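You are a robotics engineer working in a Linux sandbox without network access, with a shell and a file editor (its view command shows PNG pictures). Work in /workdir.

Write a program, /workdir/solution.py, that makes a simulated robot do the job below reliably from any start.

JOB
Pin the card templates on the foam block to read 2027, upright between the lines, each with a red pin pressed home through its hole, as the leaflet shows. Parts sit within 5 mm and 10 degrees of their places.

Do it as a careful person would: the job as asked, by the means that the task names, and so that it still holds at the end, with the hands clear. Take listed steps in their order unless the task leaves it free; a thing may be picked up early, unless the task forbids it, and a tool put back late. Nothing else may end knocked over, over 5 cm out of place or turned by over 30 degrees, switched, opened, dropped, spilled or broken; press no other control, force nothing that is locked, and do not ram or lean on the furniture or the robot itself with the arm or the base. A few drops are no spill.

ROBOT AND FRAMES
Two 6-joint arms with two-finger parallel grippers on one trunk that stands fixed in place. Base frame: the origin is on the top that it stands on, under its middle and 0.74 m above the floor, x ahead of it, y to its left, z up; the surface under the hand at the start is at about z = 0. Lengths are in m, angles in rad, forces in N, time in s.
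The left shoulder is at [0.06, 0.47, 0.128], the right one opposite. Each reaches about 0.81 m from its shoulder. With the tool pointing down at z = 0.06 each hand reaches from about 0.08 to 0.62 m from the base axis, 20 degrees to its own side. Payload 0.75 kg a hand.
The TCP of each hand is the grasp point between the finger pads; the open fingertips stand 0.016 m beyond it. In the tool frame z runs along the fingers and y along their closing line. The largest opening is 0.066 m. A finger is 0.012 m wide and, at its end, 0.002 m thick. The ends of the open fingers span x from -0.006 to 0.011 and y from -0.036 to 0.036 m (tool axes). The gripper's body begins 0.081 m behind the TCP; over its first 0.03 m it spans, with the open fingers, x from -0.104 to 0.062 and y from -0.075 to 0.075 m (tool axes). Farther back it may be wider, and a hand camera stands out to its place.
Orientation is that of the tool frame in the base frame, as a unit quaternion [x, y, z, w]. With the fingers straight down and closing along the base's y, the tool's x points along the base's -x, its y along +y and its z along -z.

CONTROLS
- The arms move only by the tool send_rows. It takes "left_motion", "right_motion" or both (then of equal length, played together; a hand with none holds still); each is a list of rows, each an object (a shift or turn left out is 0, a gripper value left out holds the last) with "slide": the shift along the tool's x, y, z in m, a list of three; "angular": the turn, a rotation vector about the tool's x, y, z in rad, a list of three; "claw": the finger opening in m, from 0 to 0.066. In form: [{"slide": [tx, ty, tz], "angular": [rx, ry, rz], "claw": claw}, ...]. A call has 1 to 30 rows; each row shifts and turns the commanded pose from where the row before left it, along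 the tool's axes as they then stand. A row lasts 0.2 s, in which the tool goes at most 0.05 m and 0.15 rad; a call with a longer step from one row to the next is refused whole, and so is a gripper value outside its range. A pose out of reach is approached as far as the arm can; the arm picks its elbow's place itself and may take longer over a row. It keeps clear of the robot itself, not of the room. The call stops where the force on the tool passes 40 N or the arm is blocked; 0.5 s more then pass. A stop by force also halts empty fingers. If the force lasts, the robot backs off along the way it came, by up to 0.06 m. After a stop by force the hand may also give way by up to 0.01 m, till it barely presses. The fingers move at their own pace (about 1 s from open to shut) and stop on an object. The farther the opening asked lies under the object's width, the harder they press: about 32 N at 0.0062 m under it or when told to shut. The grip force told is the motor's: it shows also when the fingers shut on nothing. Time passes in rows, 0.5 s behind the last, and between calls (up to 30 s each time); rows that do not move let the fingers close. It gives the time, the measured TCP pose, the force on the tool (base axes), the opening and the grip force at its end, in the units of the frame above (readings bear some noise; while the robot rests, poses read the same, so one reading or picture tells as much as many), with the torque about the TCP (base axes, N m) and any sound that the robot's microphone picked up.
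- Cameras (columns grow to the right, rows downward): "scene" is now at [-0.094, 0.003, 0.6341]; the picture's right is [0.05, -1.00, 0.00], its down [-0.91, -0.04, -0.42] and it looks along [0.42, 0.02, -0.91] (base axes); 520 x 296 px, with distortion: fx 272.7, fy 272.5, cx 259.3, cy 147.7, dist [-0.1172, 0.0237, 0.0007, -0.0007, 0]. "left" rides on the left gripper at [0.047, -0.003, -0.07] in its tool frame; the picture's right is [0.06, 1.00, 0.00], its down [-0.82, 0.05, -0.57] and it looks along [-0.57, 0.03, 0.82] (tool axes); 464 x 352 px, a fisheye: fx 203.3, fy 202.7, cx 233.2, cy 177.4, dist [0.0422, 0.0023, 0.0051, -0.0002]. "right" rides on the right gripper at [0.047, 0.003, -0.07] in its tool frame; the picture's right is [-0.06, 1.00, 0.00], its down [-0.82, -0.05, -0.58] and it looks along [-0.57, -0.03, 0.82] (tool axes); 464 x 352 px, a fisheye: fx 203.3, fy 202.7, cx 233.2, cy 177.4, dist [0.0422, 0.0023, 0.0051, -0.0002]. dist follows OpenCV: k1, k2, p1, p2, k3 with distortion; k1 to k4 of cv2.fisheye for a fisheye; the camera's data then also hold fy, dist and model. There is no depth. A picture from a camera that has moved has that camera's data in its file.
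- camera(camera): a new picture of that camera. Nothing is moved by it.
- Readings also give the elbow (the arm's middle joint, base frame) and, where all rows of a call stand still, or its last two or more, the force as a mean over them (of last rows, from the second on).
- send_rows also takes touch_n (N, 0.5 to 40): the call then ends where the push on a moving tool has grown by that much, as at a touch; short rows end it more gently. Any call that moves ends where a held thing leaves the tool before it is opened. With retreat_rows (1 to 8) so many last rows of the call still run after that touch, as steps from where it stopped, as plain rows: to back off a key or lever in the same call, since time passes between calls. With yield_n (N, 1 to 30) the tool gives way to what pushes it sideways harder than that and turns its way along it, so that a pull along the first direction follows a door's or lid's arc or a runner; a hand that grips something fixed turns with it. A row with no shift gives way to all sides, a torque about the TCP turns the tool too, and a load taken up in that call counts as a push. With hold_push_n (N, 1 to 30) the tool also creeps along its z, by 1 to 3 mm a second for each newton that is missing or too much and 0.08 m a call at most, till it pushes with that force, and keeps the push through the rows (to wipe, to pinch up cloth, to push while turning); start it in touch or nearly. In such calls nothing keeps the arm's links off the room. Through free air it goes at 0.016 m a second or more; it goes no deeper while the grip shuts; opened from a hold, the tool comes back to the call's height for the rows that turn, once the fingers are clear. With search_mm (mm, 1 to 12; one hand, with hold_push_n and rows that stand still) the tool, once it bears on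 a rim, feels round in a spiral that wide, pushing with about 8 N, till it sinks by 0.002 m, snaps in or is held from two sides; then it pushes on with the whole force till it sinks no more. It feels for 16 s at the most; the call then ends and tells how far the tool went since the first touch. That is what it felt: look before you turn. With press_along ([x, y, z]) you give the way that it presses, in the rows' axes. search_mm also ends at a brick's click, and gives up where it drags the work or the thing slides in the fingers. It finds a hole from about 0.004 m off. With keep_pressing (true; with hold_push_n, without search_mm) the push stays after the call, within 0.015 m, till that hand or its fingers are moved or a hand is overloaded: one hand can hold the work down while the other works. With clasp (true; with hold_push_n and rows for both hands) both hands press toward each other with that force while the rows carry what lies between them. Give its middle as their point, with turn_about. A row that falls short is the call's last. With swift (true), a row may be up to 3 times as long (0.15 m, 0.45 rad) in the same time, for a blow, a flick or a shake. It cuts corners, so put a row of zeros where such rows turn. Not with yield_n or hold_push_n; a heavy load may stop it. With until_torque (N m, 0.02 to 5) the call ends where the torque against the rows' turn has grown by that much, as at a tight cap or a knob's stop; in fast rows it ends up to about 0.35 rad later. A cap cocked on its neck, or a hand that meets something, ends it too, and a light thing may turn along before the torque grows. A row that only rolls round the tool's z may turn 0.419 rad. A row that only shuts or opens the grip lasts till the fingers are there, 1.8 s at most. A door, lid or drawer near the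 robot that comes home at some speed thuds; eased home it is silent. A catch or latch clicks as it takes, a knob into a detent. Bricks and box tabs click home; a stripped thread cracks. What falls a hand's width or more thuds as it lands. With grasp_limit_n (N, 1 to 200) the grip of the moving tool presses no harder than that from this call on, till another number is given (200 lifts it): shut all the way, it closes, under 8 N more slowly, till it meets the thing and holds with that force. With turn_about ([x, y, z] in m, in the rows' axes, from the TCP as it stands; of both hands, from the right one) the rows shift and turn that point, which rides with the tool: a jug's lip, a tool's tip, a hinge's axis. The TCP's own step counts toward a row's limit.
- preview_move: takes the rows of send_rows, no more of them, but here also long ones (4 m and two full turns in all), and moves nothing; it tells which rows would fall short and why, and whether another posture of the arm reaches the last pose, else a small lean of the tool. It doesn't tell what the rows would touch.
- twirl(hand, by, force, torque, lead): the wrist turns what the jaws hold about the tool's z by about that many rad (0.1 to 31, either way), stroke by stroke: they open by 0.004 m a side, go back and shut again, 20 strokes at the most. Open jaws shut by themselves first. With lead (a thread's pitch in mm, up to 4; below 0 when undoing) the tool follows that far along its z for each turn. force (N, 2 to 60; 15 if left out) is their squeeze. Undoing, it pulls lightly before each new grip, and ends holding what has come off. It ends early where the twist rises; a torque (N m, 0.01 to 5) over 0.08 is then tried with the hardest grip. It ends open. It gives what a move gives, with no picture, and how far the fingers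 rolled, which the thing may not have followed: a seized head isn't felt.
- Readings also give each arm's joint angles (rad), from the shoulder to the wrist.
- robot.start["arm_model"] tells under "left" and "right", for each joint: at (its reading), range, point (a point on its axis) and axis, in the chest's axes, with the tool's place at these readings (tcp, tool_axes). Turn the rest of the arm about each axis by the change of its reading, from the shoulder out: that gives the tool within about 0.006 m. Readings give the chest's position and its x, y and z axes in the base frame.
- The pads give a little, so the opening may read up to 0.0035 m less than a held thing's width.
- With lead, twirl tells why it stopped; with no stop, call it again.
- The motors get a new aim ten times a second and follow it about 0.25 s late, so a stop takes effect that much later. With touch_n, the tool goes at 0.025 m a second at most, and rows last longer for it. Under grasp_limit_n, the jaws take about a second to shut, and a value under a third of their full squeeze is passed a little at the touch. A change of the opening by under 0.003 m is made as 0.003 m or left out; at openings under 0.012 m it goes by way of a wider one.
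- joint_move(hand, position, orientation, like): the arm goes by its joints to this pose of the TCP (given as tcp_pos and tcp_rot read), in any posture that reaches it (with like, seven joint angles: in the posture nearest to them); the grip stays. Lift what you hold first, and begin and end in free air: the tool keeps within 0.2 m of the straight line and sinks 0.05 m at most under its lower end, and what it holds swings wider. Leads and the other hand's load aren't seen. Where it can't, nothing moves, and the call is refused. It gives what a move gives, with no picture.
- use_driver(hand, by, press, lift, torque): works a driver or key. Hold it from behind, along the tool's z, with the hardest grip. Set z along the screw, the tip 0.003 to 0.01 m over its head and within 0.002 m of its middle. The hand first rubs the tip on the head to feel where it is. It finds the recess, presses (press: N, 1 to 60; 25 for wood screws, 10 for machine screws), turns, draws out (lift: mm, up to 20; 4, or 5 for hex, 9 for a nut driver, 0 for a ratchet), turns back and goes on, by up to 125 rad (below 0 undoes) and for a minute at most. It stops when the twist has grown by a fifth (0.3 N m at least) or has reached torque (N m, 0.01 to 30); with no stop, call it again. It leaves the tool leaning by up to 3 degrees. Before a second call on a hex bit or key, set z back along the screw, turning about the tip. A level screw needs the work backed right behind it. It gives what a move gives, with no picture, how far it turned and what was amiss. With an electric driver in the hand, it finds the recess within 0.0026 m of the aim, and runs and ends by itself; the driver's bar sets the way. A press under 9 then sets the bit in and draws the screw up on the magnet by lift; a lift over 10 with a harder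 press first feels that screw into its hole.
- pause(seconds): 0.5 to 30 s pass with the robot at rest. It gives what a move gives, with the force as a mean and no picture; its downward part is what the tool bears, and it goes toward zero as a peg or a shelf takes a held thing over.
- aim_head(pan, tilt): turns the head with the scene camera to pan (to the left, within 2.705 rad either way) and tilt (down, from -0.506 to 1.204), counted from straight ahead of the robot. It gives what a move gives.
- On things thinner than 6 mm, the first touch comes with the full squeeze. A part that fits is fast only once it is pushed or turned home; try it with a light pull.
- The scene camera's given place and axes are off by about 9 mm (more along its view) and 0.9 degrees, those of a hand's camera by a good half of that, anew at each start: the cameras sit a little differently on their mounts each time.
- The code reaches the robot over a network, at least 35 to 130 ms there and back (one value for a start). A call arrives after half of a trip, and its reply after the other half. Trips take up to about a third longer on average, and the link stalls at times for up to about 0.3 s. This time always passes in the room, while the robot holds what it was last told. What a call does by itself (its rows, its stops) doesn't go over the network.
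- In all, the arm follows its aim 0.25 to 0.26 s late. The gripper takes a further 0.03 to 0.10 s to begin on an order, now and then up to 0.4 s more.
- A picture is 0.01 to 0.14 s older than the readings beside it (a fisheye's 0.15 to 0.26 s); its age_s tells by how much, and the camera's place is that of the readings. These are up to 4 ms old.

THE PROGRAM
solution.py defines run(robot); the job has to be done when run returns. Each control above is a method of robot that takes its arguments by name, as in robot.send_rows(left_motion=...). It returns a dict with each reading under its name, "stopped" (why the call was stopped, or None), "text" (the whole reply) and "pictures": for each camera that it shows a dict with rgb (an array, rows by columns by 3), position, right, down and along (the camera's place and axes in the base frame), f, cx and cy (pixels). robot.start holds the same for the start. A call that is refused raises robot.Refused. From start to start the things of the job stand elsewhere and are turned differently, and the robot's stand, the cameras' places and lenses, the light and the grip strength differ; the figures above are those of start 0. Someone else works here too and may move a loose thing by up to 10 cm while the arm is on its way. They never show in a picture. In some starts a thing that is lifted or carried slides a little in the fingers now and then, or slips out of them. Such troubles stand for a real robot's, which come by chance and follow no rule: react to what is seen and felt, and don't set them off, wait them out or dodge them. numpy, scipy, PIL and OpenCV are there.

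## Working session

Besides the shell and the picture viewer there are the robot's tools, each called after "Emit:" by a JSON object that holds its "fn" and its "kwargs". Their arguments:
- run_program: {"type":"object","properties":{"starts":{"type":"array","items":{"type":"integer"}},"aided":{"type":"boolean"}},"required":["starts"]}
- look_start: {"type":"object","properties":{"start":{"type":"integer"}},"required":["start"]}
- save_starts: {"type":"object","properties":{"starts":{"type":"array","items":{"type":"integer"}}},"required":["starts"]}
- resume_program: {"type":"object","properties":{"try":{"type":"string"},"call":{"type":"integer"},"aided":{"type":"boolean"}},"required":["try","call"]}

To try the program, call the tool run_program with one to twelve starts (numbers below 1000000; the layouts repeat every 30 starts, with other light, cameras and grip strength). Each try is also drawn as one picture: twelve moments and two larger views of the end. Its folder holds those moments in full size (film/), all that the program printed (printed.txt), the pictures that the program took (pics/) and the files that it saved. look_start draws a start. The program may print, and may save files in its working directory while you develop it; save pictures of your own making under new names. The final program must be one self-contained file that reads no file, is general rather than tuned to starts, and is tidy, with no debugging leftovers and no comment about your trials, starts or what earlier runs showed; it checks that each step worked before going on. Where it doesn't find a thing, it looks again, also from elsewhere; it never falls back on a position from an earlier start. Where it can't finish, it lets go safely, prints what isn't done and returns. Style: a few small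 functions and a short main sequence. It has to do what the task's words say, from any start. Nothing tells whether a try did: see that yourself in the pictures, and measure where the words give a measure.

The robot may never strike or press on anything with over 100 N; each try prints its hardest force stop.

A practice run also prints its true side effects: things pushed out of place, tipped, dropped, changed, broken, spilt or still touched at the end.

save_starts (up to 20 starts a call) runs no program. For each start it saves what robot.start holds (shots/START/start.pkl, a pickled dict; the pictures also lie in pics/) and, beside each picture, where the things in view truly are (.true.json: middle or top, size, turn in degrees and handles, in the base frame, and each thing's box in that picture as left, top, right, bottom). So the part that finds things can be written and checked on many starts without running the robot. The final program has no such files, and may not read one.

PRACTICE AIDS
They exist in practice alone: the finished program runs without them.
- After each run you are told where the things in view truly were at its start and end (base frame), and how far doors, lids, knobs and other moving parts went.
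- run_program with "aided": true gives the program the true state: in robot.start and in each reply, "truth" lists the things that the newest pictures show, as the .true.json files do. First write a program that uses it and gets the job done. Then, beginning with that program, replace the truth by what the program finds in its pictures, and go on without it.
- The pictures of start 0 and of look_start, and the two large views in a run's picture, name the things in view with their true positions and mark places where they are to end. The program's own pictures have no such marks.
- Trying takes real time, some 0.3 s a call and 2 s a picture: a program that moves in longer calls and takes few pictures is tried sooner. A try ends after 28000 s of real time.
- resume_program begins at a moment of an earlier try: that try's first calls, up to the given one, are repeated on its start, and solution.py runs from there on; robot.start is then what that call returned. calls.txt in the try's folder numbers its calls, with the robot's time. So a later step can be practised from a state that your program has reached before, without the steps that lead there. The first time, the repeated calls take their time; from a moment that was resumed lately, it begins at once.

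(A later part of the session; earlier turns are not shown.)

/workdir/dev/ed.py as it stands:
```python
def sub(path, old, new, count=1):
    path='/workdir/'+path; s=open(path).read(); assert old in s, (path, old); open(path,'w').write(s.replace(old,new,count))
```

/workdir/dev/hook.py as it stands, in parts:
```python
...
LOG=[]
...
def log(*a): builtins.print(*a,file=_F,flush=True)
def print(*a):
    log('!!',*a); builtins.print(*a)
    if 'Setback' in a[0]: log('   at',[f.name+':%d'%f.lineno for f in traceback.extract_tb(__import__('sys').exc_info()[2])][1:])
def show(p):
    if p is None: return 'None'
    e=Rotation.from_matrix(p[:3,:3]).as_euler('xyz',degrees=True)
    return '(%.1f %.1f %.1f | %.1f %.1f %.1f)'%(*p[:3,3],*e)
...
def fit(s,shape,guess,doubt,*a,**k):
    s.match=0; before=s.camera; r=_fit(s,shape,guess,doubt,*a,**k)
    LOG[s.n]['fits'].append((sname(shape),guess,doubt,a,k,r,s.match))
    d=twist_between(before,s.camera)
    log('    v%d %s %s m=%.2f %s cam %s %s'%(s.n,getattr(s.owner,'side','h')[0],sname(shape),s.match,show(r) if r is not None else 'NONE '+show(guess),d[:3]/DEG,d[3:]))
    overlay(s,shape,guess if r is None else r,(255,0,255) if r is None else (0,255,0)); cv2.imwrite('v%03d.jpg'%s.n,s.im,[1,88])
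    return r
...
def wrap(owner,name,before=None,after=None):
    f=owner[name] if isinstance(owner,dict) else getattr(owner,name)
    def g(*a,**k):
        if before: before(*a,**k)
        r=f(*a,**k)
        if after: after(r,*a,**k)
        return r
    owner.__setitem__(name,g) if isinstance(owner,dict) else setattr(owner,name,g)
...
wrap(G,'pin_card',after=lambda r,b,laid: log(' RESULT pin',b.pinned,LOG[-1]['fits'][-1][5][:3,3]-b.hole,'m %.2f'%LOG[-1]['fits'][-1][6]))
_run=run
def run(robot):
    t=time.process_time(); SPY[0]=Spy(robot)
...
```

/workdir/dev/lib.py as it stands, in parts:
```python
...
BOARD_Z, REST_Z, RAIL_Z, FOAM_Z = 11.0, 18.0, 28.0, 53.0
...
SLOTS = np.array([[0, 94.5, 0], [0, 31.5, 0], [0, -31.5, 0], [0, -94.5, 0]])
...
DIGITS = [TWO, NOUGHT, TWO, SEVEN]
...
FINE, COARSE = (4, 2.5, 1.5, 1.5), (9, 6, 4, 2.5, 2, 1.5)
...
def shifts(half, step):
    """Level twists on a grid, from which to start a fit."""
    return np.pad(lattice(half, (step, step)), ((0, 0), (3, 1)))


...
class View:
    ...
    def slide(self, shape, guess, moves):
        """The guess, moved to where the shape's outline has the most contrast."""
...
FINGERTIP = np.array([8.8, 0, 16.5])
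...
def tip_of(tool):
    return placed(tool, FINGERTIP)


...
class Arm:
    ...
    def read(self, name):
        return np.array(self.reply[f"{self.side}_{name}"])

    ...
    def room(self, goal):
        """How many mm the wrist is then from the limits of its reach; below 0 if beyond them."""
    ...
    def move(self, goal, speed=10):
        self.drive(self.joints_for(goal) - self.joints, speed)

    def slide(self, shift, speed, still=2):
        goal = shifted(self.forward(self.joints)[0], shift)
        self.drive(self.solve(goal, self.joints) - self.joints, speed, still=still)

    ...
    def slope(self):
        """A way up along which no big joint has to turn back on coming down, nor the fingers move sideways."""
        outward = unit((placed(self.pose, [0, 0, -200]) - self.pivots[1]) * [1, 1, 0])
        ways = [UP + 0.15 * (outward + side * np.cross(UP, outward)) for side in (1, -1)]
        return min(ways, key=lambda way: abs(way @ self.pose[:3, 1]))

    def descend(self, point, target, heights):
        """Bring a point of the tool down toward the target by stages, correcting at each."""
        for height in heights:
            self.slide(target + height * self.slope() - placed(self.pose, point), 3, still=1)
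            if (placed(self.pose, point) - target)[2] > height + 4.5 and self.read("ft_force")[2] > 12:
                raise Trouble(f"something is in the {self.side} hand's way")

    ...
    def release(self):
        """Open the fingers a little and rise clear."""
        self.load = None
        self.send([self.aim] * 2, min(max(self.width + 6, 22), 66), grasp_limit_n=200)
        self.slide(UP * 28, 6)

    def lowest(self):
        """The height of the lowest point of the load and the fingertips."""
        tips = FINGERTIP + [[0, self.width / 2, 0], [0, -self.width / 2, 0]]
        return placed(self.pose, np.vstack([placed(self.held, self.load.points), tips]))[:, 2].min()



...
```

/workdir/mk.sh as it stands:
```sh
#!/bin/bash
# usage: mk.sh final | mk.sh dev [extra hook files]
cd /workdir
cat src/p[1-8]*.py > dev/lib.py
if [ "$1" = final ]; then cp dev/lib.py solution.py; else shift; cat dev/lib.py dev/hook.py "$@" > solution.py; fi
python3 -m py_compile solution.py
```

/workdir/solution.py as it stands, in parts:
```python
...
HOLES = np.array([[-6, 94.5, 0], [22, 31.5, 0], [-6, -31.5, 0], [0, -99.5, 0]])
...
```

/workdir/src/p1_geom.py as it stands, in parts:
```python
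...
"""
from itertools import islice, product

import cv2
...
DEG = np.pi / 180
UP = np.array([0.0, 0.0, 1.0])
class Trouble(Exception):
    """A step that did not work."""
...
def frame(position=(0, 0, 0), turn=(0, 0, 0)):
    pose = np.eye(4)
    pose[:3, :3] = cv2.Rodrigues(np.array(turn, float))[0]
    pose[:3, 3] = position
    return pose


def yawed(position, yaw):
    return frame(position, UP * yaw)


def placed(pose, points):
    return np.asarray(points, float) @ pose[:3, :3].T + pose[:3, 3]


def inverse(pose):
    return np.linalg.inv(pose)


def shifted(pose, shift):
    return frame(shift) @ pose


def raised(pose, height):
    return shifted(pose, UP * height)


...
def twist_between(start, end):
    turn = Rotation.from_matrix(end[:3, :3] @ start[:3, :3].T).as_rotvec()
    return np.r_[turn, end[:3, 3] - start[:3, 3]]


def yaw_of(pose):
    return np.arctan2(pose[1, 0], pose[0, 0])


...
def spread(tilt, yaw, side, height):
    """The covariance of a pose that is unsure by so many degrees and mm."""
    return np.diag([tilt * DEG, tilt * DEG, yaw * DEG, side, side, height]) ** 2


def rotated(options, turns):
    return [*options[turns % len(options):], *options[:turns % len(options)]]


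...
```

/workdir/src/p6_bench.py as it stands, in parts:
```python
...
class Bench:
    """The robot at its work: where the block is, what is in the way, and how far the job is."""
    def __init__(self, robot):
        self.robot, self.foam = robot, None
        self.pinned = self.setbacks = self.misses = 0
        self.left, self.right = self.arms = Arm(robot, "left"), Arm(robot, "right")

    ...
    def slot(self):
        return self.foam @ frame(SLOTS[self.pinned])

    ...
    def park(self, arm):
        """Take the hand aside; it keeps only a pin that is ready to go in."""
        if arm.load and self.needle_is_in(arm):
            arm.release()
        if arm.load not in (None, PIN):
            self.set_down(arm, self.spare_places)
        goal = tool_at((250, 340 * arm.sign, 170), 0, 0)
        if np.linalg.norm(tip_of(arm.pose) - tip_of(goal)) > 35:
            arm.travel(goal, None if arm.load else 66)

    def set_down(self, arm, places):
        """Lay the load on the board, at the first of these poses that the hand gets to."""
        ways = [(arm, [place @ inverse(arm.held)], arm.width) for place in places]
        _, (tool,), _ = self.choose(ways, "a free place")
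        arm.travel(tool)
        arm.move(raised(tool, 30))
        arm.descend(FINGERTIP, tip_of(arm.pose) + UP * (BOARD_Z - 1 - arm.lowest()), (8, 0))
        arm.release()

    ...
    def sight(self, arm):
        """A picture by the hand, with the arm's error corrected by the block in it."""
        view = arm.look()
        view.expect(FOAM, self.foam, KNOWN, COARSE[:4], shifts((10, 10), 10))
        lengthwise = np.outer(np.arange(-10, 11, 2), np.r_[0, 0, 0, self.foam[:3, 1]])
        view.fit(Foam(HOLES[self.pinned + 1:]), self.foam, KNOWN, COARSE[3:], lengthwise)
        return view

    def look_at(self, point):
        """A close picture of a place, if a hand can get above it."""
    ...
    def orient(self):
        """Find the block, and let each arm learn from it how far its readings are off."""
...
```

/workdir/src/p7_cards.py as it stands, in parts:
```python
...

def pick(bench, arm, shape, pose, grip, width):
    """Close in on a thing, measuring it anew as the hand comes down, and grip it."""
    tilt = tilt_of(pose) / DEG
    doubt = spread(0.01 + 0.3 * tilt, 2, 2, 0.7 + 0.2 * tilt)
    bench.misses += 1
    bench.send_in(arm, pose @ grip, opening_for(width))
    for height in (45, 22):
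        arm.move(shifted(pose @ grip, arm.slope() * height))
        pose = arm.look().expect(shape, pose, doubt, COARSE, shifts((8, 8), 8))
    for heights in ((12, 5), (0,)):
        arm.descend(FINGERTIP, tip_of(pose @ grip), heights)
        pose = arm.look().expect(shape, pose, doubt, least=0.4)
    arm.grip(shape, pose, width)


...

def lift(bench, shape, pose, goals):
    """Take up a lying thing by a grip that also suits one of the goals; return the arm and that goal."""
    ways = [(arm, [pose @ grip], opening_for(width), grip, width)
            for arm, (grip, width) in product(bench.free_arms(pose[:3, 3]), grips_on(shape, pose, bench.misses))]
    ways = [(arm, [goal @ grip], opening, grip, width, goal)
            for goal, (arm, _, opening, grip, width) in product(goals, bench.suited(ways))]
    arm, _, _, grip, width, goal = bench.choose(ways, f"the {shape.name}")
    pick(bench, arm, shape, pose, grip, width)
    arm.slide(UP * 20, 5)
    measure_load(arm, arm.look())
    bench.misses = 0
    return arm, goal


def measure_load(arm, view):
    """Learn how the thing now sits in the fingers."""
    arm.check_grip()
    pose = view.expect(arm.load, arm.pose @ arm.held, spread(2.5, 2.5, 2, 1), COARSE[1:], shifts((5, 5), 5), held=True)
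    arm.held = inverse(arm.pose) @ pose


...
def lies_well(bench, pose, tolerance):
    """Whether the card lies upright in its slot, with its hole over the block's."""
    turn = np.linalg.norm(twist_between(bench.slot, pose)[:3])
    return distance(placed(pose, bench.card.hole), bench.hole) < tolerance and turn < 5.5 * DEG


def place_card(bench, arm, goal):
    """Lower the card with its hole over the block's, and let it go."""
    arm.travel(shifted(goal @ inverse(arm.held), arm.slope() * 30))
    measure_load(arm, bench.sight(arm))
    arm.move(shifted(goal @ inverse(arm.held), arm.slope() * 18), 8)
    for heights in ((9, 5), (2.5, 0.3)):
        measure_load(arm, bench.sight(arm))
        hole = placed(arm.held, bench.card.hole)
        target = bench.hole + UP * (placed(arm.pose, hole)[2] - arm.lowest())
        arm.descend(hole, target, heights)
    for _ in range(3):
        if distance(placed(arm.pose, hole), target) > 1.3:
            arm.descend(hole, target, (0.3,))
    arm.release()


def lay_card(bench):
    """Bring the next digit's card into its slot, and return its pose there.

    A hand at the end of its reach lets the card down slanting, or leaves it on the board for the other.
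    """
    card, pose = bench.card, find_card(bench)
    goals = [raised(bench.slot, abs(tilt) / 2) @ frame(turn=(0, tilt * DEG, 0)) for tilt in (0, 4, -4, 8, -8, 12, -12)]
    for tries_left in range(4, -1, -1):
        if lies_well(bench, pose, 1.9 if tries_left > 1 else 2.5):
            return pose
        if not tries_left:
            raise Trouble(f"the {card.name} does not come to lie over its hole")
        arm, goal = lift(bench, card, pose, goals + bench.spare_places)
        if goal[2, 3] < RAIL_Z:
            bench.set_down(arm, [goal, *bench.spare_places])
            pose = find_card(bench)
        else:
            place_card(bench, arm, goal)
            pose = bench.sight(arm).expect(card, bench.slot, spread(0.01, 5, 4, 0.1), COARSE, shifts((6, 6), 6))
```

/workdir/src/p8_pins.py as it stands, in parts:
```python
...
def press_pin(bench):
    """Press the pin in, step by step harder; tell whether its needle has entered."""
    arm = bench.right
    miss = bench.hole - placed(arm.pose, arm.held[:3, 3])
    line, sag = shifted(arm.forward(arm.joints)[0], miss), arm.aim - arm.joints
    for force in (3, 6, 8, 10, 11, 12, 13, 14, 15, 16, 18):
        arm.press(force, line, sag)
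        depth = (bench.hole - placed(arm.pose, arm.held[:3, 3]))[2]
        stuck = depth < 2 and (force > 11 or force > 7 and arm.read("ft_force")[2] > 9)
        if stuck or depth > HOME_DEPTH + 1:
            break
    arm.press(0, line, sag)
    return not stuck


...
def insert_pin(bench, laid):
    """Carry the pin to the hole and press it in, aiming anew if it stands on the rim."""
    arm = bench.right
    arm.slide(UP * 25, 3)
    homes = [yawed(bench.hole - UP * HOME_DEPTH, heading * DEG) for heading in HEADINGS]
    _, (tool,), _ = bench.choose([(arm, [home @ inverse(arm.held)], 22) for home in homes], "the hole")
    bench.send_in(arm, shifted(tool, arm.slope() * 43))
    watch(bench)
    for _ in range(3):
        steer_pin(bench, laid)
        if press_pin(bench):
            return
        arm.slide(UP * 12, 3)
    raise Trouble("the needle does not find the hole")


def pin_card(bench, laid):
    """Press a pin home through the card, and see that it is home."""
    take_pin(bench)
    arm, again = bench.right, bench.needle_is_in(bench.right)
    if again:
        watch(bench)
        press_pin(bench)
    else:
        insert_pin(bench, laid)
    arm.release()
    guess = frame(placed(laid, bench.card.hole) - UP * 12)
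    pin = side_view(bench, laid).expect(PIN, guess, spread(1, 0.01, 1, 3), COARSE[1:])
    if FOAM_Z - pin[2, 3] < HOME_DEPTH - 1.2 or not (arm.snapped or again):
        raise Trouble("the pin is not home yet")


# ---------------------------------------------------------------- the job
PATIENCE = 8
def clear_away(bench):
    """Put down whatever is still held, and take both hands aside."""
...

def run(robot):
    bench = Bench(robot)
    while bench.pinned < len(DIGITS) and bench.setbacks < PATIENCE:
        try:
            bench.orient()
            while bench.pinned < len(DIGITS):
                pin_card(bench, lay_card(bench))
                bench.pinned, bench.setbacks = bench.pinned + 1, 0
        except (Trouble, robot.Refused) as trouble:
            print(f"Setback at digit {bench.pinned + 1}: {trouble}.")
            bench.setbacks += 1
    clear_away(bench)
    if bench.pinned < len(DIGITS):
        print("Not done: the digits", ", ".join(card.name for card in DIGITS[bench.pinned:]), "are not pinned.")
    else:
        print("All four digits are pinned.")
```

```bash
cd /workdir/dev && cat > e1.py <<'E'
from ed import sub
sub('src/p1_geom.py','from itertools import islice, product\n','from contextlib import suppress\nfrom itertools import islice, product\n')
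sub('src/p6_bench.py','''            self.set_down(arm, self.spare_places)
        goal =''','''            self.set_down(arm, rotated(self.spare_places, self.setbacks // 2))
        goal =''')
sub('src/p6_bench.py','''        """Lay the load on the board, at the first of these poses that the hand gets to."""''',
'''        """Lay the load on the board, at the first of these poses that the hand gets to; a touch ends the way down."""''')
sub('src/p6_bench.py','''        arm.move(raised(tool, 30))
        arm.descend(FINGERTIP, tip_of(arm.pose) + UP * (BOARD_Z - 1 - arm.lowest()), (8, 0))
''','''        with suppress(Trouble):
            arm.move(raised(tool, 30))
            arm.descend(FINGERTIP, tip_of(arm.pose) + UP * (BOARD_Z - 1 - arm.lowest()), (8, 0))
''')
sub('src/p6_bench.py','KNOWN, COARSE[:4], shifts((10, 10), 10))','KNOWN, (14, *COARSE[:4]), shifts((10, 10), 10))')
sub('src/p7_cards.py','''    measure_load(arm, bench.sight(arm))
    arm.move(shifted(goal @ inverse(arm.held), arm.slope() * 18), 8)
''','''    measure_load(arm, bench.sight(arm))
    if arm.room(goal @ inverse(arm.held)) < 3:
        raise Trouble(f"the slot is beyond the {arm.side} hand's reach")
    arm.move(shifted(goal @ inverse(arm.held), arm.slope() * 18), 8)
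''')
# a pierced card is never lifted
sub('src/p6_bench.py','''        self.robot, self.foam = robot, None
''','''        self.robot, self.foam, self.pierced = robot, None, False
''')
sub('src/p7_cards.py','if lies_well(bench, pose, 1.9 if tries_left > 1 else 2.5):','if bench.pierced or lies_well(bench, pose, 1.9 if tries_left > 1 else 2.5):')
sub('src/p8_pins.py','''    arm = bench.right
    arm.slide(UP * 25, 3)
    homes''','''    arm, bench.pierced = bench.right, False
    arm.slide(UP * 25, 3)
    homes''')
sub('src/p8_pins.py','''        if press_pin(bench):
            return
''','''        bench.pierced = press_pin(bench)
        if bench.pierced:
            return
''')
sub('src/p8_pins.py','''        raise Trouble("the pin is not home yet")
''','''        raise Trouble("the pin is not home yet")
    bench.pinned, bench.pierced, bench.setbacks = bench.pinned + 1, False, 0
''')
# shared helper for grips
sub('src/p6_bench.py','''def lift(bench, shape, pose, goals):
    """Take up a lying thing by a grip that also suits one of the goals; return the arm and that goal."""
''','''def take(bench, shape, pose, goals):
    """Grip a lying thing in a way that also suits one of the goals; return the arm and that goal."""
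''')
sub('src/p6_bench.py','''    pick(bench, arm, shape, pose, grip, width)
    arm.slide(UP * 20, 5)
''','''    pick(bench, arm, shape, pose, grip, width)
    return arm, goal


def lift(bench, shape, pose, goals):
    arm, goal = take(bench, shape, pose, goals)
    arm.slide(UP * 20, 5)
''')
s=open('/workdir/src/p7_cards.py').read()
s+='''

def straighten(bench, card, slot):
    """See that a pinned card is still upright; if not, turn it back about its pin."""
    pin = placed(slot, card.hole)
    turns = [twist_between(slot, yawed(pin, yaw * DEG) @ frame(-pin) @ slot) for yaw in range(-20, 21, 5)]
    for tries_left in range(3, -1, -1):
        view = bench.look_at(slot[:3, 3])
        pose = view and view.fit(card, slot, spread(0.01, 10, 5, 0.1), COARSE[1:], turns)
        if pose is None:
            raise Trouble(f"the pinned {card.name} is not seen")
        askew = yaw_of(inverse(slot) @ pose)
        if abs(askew) < 6.5 * DEG:
            return
        if not tries_left:
            raise Trouble(f"the pinned {card.name} stays askew")
        arm, _ = take(bench, card, pose, [slot])
        try:
            arm.move(yawed(pin, -askew) @ frame(-pin) @ arm.pose, 2)
        finally:
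            arm.release()
'''
open('/workdir/src/p7_cards.py','w').write(s)
s=open('/workdir/src/p8_pins.py').read()
s=s[:s.index('def run(robot):')]+'''def work(bench):
    """Do the job, or what is left of it."""
    bench.orient()
    while bench.pinned < len(DIGITS):
        pin_card(bench, lay_card(bench))
    for card, place in zip(DIGITS, SLOTS):
        straighten(bench, card, bench.foam @ frame(place))


def run(robot):
    bench, done = Bench(robot), False
    while not done and bench.setbacks < PATIENCE:
        try:
            work(bench)
            done = True
        except (Trouble, robot.Refused) as trouble:
            print(f"Setback with {bench.pinned} digits pinned: {trouble}.")
            bench.setbacks += 1
    clear_away(bench)
    left = ", ".join(card.name for card in DIGITS[bench.pinned:])
    print("All four digits are pinned upright." if done else
          f"Not done: the digits {left} are not pinned." if left else "Not done: a pinned digit may be askew.")
'''
open('/workdir/src/p8_pins.py','w').write(s)
E
python3 e1.py && cd .. && ./mk.sh dev && grep -n "pinned" dev/hook.py && ls dev/*.py | tr '\n' ' '
```

```text
Traceback (most recent call last):
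  File "/workdir/dev/e1.py", line 43, in <module>
    sub('src/p6_bench.py','''def lift(bench, shape, pose, goals):
    ~~~^^^^^^^^^^^^^^^^^^^^^^^^^^^^^^^^^^^^^^^^^^^^^^^^^^^^^^^^^^
  File "/workdir/dev/ed.py", line 2, in sub
    path='/workdir/'+path; s=open(path).read(); assert old in s, (path, old); open(path,'w').write(s.replace(old,new,count))
                                                       ^^^^^^^^
AssertionError: ('/workdir/src/p6_bench.py', 'def lift(bench, shape, pose, goals):\n    """Take up a lying thing by a grip that also suits one of the goals; return the arm and that goal."""\n')
```

```bash
cd /workdir/dev && cp ../old/c10/* ../src/ && python3 - <<'E'
s=open('e1.py').read()
s=s.replace("sub('src/p6_bench.py','''def lift","sub('src/p7_cards.py','''def lift").replace("sub('src/p6_bench.py','''    pick(bench","sub('src/p7_cards.py','''    pick(bench")
open('e1.py','w').write(s)
E
python3 e1.py && cd .. && ./mk.sh dev && grep -n "pinned" dev/hook.py | cut -c1-200 && ls dev/*.py | tr '\n' ' '; awk 'length>120' src/*
```

```text
25:    LOG.append(dict(pic=p,state=st,fits=[],truth=TRUTH[0],call=SPY[0].n,foam=BENCH[0].foam,pinned=BENCH[0].pinned,reply={k:v for k,v in getattr(o,'reply',{}).items() if k not in('pictures','truth',
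72:wrap(G,'lay_card',lambda b: log('SLOT',b.pinned,'call',SPY[0].n,'t %.0f'%SPY[0].clock))
88:    if tol<2.9 and np.linalg.norm(d)<40: log(' RESULT card',b.pinned,d[:2],'yaw %.1f'%(yaw_of(inverse(b.slot)@pose)/DEG),r)
95:wrap(G,'pin_card',after=lambda r,b,laid: log(' RESULT pin',b.pinned,LOG[-1]['fits'][-1][5][:3,3]-b.hole,'m %.2f'%LOG[-1]['fits'][-1][6]))
dev/a1.py dev/a2.py dev/a3.py dev/a4.py dev/a5.py dev/a6.py dev/a7.py dev/a8.py dev/b1.py dev/base.py dev/c1.py dev/c10.py dev/c11.py dev/c12.py dev/c13.py dev/c14.py dev/c2.py dev/c3.py dev/c4.py dev/c5.py dev/c7.py dev/c8.py dev/c9.py dev/e1.py dev/ed.py dev/hook.py dev/inject.py dev/k1.py dev/kin.py dev/lib.py dev/mont.py dev/n1.py dev/n2.py dev/plot.py dev/prev.py dev/q1.py dev/q2.py dev/q3.py dev/q4.py dev/q5.py dev/q6.py dev/q7.py dev/q7a.py dev/r1.py dev/replay.py dev/s1.py dev/s2.py dev/s3.py dev/s4.py dev/s5.py dev/s6.py dev/s7.py dev/s8.py dev/s9.py dev/t1.py dev/vis0.py dev/x0.py dev/x1.py dev/x2.py dev/x3.py dev/x4.py 
```

```bash
cd /workdir/dev && python3 - <<'E'
from ed import sub
sub('dev/hook.py',"log(' RESULT pin',b.pinned,LOG[-1]['fits'][-1][5][:3,3]-b.hole,","log(' RESULT pin',b.pinned-1,LOG[-1]['fits'][-1][5][:3,3]-placed(b.foam,HOLES[b.pinned-1]),")
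sub('dev/hook.py',"_run=run\n","wrap(G,'straighten',after=lambda r,b,card,slot: log(' RESULT final',card.name,show(inverse(slot)@LOG[-1]['fits'][-1][5]),'m %.2f'%LOG[-1]['fits'][-1][6],'call',SPY[0].n))\n_run=run\n")
E
cat > askew.py <<'E'

# ---- dev test: lay the cards askew on purpose, so that straighten has work
_slot=Bench.slot.fget
_rng=np.random.default_rng()
_SK=_rng.choice([-1,1],4)*_rng.uniform(9,14,4); log('ASKEW',_SK)
def _askew(b):
    s=_slot(b); pin=placed(s,b.card.hole); return yawed(pin,_SK[b.pinned]*DEG)@frame(-pin)@s
Bench.slot=property(_askew)
E
cd .. && ./mk.sh dev dev/askew.py && tail -12 solution.py
```

```text
    t=time.process_time(); SPY[0]=Spy(robot)
    try: _run(SPY[0])
    finally:
        pickle.dump(LOG,open('log.pkl','wb')); pickle.dump(SENDS,open('sends.pkl','wb')); log('END cpu',round(time.process_time()-t),'views',len(LOG),'t %.0f'%SPY[0].clock)

# ---- dev test: lay the cards askew on purpose, so that straighten has work
_slot=Bench.slot.fget
_rng=np.random.default_rng()
_SK=_rng.choice([-1,1],4)*_rng.uniform(9,14,4); log('ASKEW',_SK)
def _askew(b):
    s=_slot(b); pin=placed(s,b.card.hole); return yawed(pin,_SK[b.pinned]*DEG)@frame(-pin)@s
Bench.slot=property(_askew)
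```

Emit:
{"fn": "run_program", "kwargs": {"starts": [1,2,8,26], "aided": true}}

```text
start 1: the program ran to its end; ended at 839 s after 573 calls; force stops 0; side effects: none; picture: runs/030_start1/film.png
truly, at the start (base frame, m): punched card two middle [0.245, 0.182, 0.019], turned -90.0 degrees; punched card nought middle [0.141, 0.182, 0.019], turned -90.0 degrees; punched card two middle [0.141, 0.258, 0.019], turned -90.0 degrees; punched card seven middle [0.245, 0.258, 0.019], turned -90.0 degrees; red push pin middle [0.153, -0.186, 0.029], turned -90.0 degrees; red push pin middle [0.153, -0.214, 0.029], turned -90.0 degrees; red push pin middle [0.153, -0.242, 0.029], turned -90.0 degrees; red push pin middle [0.153, -0.27, 0.029], turned -90.0 degrees; template leaflet middle [0.465, 0.002, 0.133], turned -93.0 degrees; template work board middle [0.193, 0.0, 0.014], turned -90.0 degrees; ruled foam block middle [0.131, 0.0, 0.032], turned -90.0 degrees
truly, at the end (base frame, m): punched card two middle [0.133, 0.093, 0.054], turned -92.0 degrees; punched card nought middle [0.132, 0.03, 0.054], turned -90.0 degrees; punched card two middle [0.133, -0.032, 0.054], turned -89.0 degrees; punched card seven middle [0.132, -0.095, 0.054], turned -91.0 degrees; red push pin middle [0.132, -0.1, 0.056], turned -101.0 degrees; red push pin middle [0.126, -0.032, 0.056], turned -100.0 degrees; red push pin middle [0.154, 0.031, 0.056], turned -107.0 degrees; red push pin middle [0.126, 0.094, 0.056], turned -125.0 degrees; template work board middle [0.193, 0.0, 0.014], turned -90.0 degrees; ruled foam block middle [0.132, 0.0, 0.032], turned -90.0 degrees; template leaflet middle [0.465, 0.002, 0.133], turned -93.0 degrees
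Setback with 4 digits pinned: something is in the left hand's way.
Setback with 4 digits pinned: the left hand has no proper hold.
All four digits are pinned upright.

start 2: the program ran to its end; ended at 684 s after 451 calls; force stops 0; side effects: none; picture: runs/030_start2/film.png
truly, at the start (base frame, m): punched card two middle [0.345, 0.082, 0.019], turned -90.0 degrees; punched card nought middle [0.241, 0.082, 0.019], turned -90.0 degrees; punched card two middle [0.241, 0.158, 0.019], turned -90.0 degrees; punched card seven middle [0.345, 0.158, 0.019], turned -90.0 degrees; red push pin middle [0.253, -0.286, 0.029], turned -90.0 degrees; red push pin middle [0.253, -0.314, 0.029], turned -90.0 degrees; red push pin middle [0.253, -0.342, 0.029], turned -90.0 degrees; red push pin middle [0.253, -0.37, 0.029], turned -90.0 degrees; ruled foam block middle [0.231, -0.1, 0.032], turned -90.0 degrees; template work board middle [0.293, -0.1, 0.014], turned -90.0 degrees; template leaflet middle [0.553, -0.076, 0.133], turned -93.0 degrees
truly, at the end (base frame, m): punched card two middle [0.233, -0.006, 0.054], turned -89.0 degrees; punched card nought middle [0.232, -0.07, 0.054], turned -85.0 degrees; punched card two middle [0.232, -0.132, 0.054], turned -91.0 degrees; punched card seven middle [0.233, -0.193, 0.054], turned -96.0 degrees; red push pin middle [0.232, -0.199, 0.056], turned -102.0 degrees; red push pin middle [0.225, -0.131, 0.056], turned -102.0 degrees; red push pin middle [0.254, -0.068, 0.056], turned -100.0 degrees; red push pin middle [0.226, -0.005, 0.056], turned -101.0 degrees; ruled foam block middle [0.232, -0.099, 0.032], turned -90.0 degrees; template work board middle [0.293, -0.1, 0.014],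 turned -90.0 degrees; template leaflet middle [0.553, -0.076, 0.133], turned -93.0 degrees
All four digits are pinned upright.

start 8: the program ran to its end; ended at 738 s after 498 calls; force stops 0; side effects: none; picture: runs/030_start8/film.png
truly, at the start (base frame, m): punched card two middle [0.245, 0.132, 0.019], turned -90.0 degrees; punched card nought middle [0.141, 0.132, 0.019], turned -90.0 degrees; punched card two middle [0.141, 0.208, 0.019], turned -90.0 degrees; punched card seven middle [0.245, 0.208, 0.019], turned -90.0 degrees; red push pin middle [0.153, -0.236, 0.029], turned -90.0 degrees; red push pin middle [0.153, -0.264, 0.029], turned -90.0 degrees; red push pin middle [0.153, -0.292, 0.029], turned -90.0 degrees; red push pin middle [0.153, -0.32, 0.029], turned -90.0 degrees; template leaflet middle [0.474, -0.048, 0.133], turned -93.0 degrees; template work board middle [0.193, -0.05, 0.014], turned -90.0 degrees; ruled foam block middle [0.131, -0.05, 0.032], turned -90.0 degrees
truly, at the end (base frame, m): punched card two middle [0.131, 0.043, 0.054], turned -89.0 degrees; punched card nought middle [0.13, -0.021, 0.054], turned -88.0 degrees; punched card two middle [0.132, -0.083, 0.054], turned -91.0 degrees; punched card seven middle [0.131, -0.146, 0.054], turned -89.0 degrees; red push pin middle [0.13, -0.15, 0.056], turned -101.0 degrees; red push pin middle [0.125, -0.082, 0.056], turned -102.0 degrees; red push pin middle [0.153, -0.019, 0.056], turned -87.0 degrees; red push pin middle [0.125, 0.044, 0.056], turned -103.0 degrees; template work board middle [0.193, -0.05, 0.014], turned -90.0 degrees; ruled foam block middle [0.131, -0.051, 0.032], turned -90.0 degrees; template leaflet middle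 [0.474, -0.048, 0.133], turned -93.0 degrees
All four digits are pinned upright.

start 26: the program ran to its end; ended at 844 s after 553 calls; force stops 0; side effects: none; picture: runs/030_start26/film.png
truly, at the start (base frame, m): punched card two middle [0.345, 0.282, 0.019], turned -90.0 degrees; punched card nought middle [0.241, 0.282, 0.019], turned -90.0 degrees; punched card two middle [0.241, 0.358, 0.019], turned -90.0 degrees; punched card seven middle [0.345, 0.358, 0.019], turned -90.0 degrees; red push pin middle [0.253, -0.086, 0.029], turned -90.0 degrees; red push pin middle [0.253, -0.114, 0.029], turned -90.0 degrees; red push pin middle [0.253, -0.142, 0.029], turned -90.0 degrees; red push pin middle [0.253, -0.17, 0.029], turned -90.0 degrees; ruled foam block middle [0.231, 0.1, 0.032], turned -90.0 degrees; template work board middle [0.293, 0.1, 0.014], turned -90.0 degrees; template leaflet middle [0.571, 0.173, 0.133], turned -91.0 degrees
truly, at the end (base frame, m): punched card two middle [0.232, 0.194, 0.054], turned -90.0 degrees; punched card nought middle [0.231, 0.13, 0.054], turned -87.0 degrees; punched card two middle [0.232, 0.068, 0.054], turned -93.0 degrees; punched card seven middle [0.231, 0.006, 0.054], turned -89.0 degrees; red push pin middle [0.231, 0.001, 0.056], turned -102.0 degrees; red push pin middle [0.225, 0.069, 0.056], turned -103.0 degrees; red push pin middle [0.253, 0.132, 0.056], turned -144.0 degrees; ruled foam block middle [0.231, 0.101, 0.032], turned -90.0 degrees; template work board middle [0.293, 0.1, 0.014], turned -90.0 degrees; template leaflet middle [0.571, 0.173, 0.133], turned -91.0 degrees
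Setback with 1 digits pinned: the pin is not home yet.
Setback with 1 digits pinned: the pin is not seen where it should be.
All four digits are pinned upright.
```

```bash
cd /workdir; for s in 1 2 8 26; do echo "=== $s"; grep -v "^    v" runs/030_start$s/log.txt | awk '/RESULT pin 3/{f=1} f||/ASKEW/' | cut -c1-200; done; echo; grep -v "^    v" runs/030_start26/log.txt | awk '/SLOT 1/{f=1} /SLOT 2/{f=0} f' | cut -c1-300
```

```text
=== 1
ASKEW [ 10.6 -10.8 -11.2 -13.7]
 RESULT pin 3 [  0.   -0.1 -12.7] m 0.85
  pick left 2 w 14 h-33 l27 call 433
  miss [0.3 0.3 2.5] F [ 1.  -1.1  4.1]
  grip 13.4 8.4
 RESULT final 2 (-0.3 -0.1 -0.0 | 0.0 0.0 0.8) m 0.96 call 452
  pick left 0 w 14 h13 l19 call 455
!! Setback with 4 digits pinned: something is in the left hand's way.
   at ['work:1282', 'g:1361', 'straighten:1061', 'take:940', 'g:1361', 'pick:912', 'descend:657']
 RESULT final 2 (-0.5 -0.7 0.0 | 0.0 0.0 -1.8) m 0.94 call 476
  pick left 0 w 14 h-38 l19 call 479
  miss [ 0.1 -0.1  2.8] F [ 1.  -2.1  2.6]
!! Setback with 4 digits pinned: the left hand has no proper hold.
   at ['work:1282', 'g:1361', 'straighten:1061', 'take:940', 'g:1361', 'pick:914', 'g:1361', 'grip:669', 'check_grip:674']
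 RESULT final 2 (0.0 -0.1 -0.0 | 0.0 0.0 -2.1) m 0.94 call 504
  pick left 0 w 14 h-34 l20 call 507
  miss [ 0.6 -0.   2.8] F [ 1.1 -1.3  2.2]
  grip 13.4 8.6
 RESULT final 0 (0.4 0.2 -0.0 | 0.0 -0.0 -1.8) m 0.93 call 525
  pick right 2 w 14 h-57 l20 call 528
  miss [-0.1  1.7  2.6] F [1.3 1.3 4.2]
  grip 13.4 9.0
 RESULT final 2 (0.9 -1.4 -0.0 | 0.0 0.0 1.0) m 0.90 call 549
  pick right 7 w 14 h-43 l20 call 553
  miss [-0.2  0.9  3.1] F [-0.2  0.   2.8]
  grip 13.4 7.8
 RESULT final 7 (0.9 -0.8 -0.0 | -0.0 -0.0 -0.5) m 0.93 call 572
!! All four digits are pinned upright.
END cpu 56 views 185 t 839
=== 2
ASKEW [ 13.9  10.  -12.5  -9.8]
 RESULT pin 3 [  0.5   0.9 -12.2] m 0.89
  pick left 2 w 14 h-30 l10 call 384
  miss [-0.4  0.2  3.2] F [ 2.4 -5.2  1.4]
  grip 13.4 8.3
 RESULT final 2 (0.1 -0.9 -0.0 | 0.0 0.0 1.7) m 0.97 call 403
  pick right 0 w 14 h32 l19 call 407
  miss [ 0.4 -0.4  3.5] F [0.4 0.7 4.5]
  grip 14.0 9.5
 RESULT final 0 (0.6 -2.0 -0.1 | -0.0 -0.0 5.0) m 0.94 call 425
  pick right 2 w 14 h-57 l19 call 428
  miss [-0.5  0.3  2.8] F [-0.5  1.5  1.9]
  grip 13.3 7.7
 RESULT final 2 (0.8 -0.7 -0.1 | -0.0 -0.0 -0.7) m 0.97 call 447
 RESULT final 7 (1.6 0.8 -0.1 | -0.0 -0.0 -5.7) m 0.91 call 450
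!! All four digits are pinned upright.
END cpu 49 views 145 t 684
=== 8
ASKEW [  9.1 -12.   10.   11.8]
 RESULT pin 3 [  0.2   1.1 -12.2] m 0.90
  pick left 2 w 14 h-35 l34 call 413
  miss [-0.4  0.1  2.5] F [ 0.3 -2.1  2.3]
  grip 13.4 7.8
 RESULT final 2 (0.8 -0.6 -0.0 | 0.0 0.0 1.7) m 0.95 call 431
  pick left 0 w 14 h15 l19 call 434
  miss [ 0.3 -0.6  3.1] F [ 1.5 -0.1  3.9]
  grip 14.1 8.7
 RESULT final 0 (-0.1 -0.5 -0.0 | 0.0 -0.0 0.6) m 0.95 call 453
  pick right 2 w 14 h-36 l20 call 457
  miss [-0.3  0.6  2.5] F [0.3 1.  2.7]
  grip 13.4 8.8
 RESULT final 2 (1.4 -0.2 -0.0 | -0.0 0.0 -0.4) m 0.98 call 475
  pick right 7 w 14 h-13 l19 call 478
  miss [-0.1  0.4  3. ] F [0.4 0.  2.6]
  grip 13.4 9.5
 RESULT final 7 (1.0 -0.7 -0.0 | -0.0 0.0 0.5) m 0.96 call 497
!! All four digits are pinned upright.
END cpu 51 views 157 t 738
=== 26
ASKEW [ 10.8  10.2 -13.4 -11.5]
 RESULT pin 3 [  0.7   0.6 -12.8] m 0.73
  pick left 2 w 14 h-34 l20 call 465
  miss [-0.5  0.6  3.2] F [ 1.6 -1.2  2.5]
  grip 13.4 7.6
 RESULT final 2 (-0.1 -0.1 -0.0 | 0.0 0.0 1.0) m 0.93 call 483
  pick left 0 w 14 h37 l19 call 486
  miss [ 0.1 -1.   3.6] F [ 0.1 -1.2  5.1]
  grip 13.8 9.2
 RESULT final 0 (-0.2 -1.4 -0.1 | 0.0 -0.0 2.3) m 0.94 call 505
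  pick left 2 w 14 h78 l0 call 508
  miss [-0.5 -0.5  3.3] F [ 0.1 -1.1  3. ]
  grip 13.4 8.5
 RESULT final 2 (-0.9 -0.8 -0.1 | 0.0 0.0 -3.1) m 0.92 call 527
  pick left 7 w 14 h-100 l0 call 531
  miss [-0.4  0.3  3. ] F [-1.8 -0.6  3.3]
  grip 13.4 8.4
 RESULT final 7 (-0.4 0.4 -0.1 | 0.0 -0.0 1.3) m 0.92 call 552
!! All four digits are pinned upright.
END cpu 57 views 167 t 844

SLOT 1 call 105 t 153
  found card (8.1 182.1 -35.1 | 0.0 -0.0 0.5)
  pick left 0 w 44.8 h1 l19 call 113
  miss [-0.5  0.1 -0.7] F [-0.2 -0.7  2. ]
  grip 44.5 7.8
  place tilt 0 h11 l19 call 127
 RESULT card 1 [-0.6  0.7] yaw 1.2 True
  found Pin (23.5 -245.3 -39.5 | 0.0 0.0 -0.6)
  pick right Pin w 11.5 h-25 l29 call 148
  miss [1.  0.1 0.7] F [0.1 0.8 2. ]
  grip 11.2 31.8
  two-view (-0.9 0.7 0.7 | -0.0 -1.7 0.0) tip [ 0.8  5.1 14.6] tilt 2.0 [2]
  two-view (0.5 0.1 -0.9 | 1.5 0.5 -0.0) tip [-0.5 -1.7 -0.3] tilt 2.2 [1]
  two-view (-0.9 0.1 0.6 | 0.5 3.3 -0.1) tip [1.2 1.4 7.2] tilt 3.0 [2]
  push h-65 l29 [ 0.6 -0.7 -0.7] 3:[-0.4 -3.2  0.7]-0 6:-0.2/1 8:-3.0/4 10:-5.9/8 11:-6.0/8 12:-6.3/8 13:-6.4/10 14:-6.8/10 15:-7.6/12 16:-7.8/15 18:-8.4/15 0:[ 1.7 -2.5 -7.1]-0 True
!! Setback with 1 digits pinned: the pin is not home yet.
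   at ['work:1280', 'g:1361', 'pin_card:1256']
SLOT 1 call 205 t 303
  found card (-0.2 27.0 -0.5 | 0.0 -0.0 10.0)
     true two [232 195  54] -80 0; nought [231 126  54] -80 0; two [241 358  19] -90 0; seven [345 358  19] -90 0; block [231 100  32] -90 0
  found Pin (21.2 31.5 -8.4 | 0.0 0.0 -0.4)
     true pin [253 -86  29] -90 0; pin [ 253 -114   29] -90 0; pin [253 131  62] -140 0; pin [225 194  56] -152 0; block [231 100  32] -90 0
  pick right Pin w 11.5 h-75 l29 call 217
  miss [0.3 0.5 2.8] F [ 3.9 10.1  0.3]
  grip 11.2 31.8
  push h-74 l29 [-0.5  0.1 -8.6] 3:[-0.9 -0.6 -8.8]1 6:-9.2/5 8:-10.0/7 10:-10.1/6 11:-10.1/7 12:-10.3/6 13:-10.5/12 14:-10.6/10 15:-11.0/10 16:-11.1/13 18:-11.2/14 0:[ -0.9  -2.9 -10.1]-0 True
!! Setback with 1 digits pinned: the pin is not seen where it should be.
   at ['work:1280', 'g:1361', 'pin_card:1254', 'expect:453']
SLOT 1 call 256 t 393
  found card (-0.2 26.8 -0.5 | 0.0 0.0 9.7)
     true two [231 195  54] -79 0; nought [230 126  54] -80 0; two [241 358  19] -90 0; seven [345 358  19] -90 0; block [230  99  32] -90 0
  found Pin (21.3 31.6 -8.9 | -0.0 0.0 -0.1)
     true pin [253 -86  29] -90 0; pin [ 253 -114   29] -90 0; pin [252 131  61] -148 0; pin [224 194  56] -152 0; block [230  99  32] -90 0
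  pick right Pin w 11.5 h-75 l29 call 268
  miss [0.2 0.7 2.2] F [2.6 9.8 0.4]
  grip 10.9 32.1
  push h-75 l29 [-0.5 -1.1 -9.7] 3:[-0.4 -1.2 -9.4]0 6:-9.4/3 8:-10.0/5 10:-10.7/8 11:-11.0/7 12:-11.1/7 13:-14.9/5* 0:[ -0.3  -0.9 -14.7]1 True
 RESULT pin 1 [ -0.6  -0.5 -13.4] m 0.81
```

```bash
cd /workdir && mkdir -p old/c11 && cp src/* old/c11/ && ./mk.sh dev
```

```text
(no output)
```

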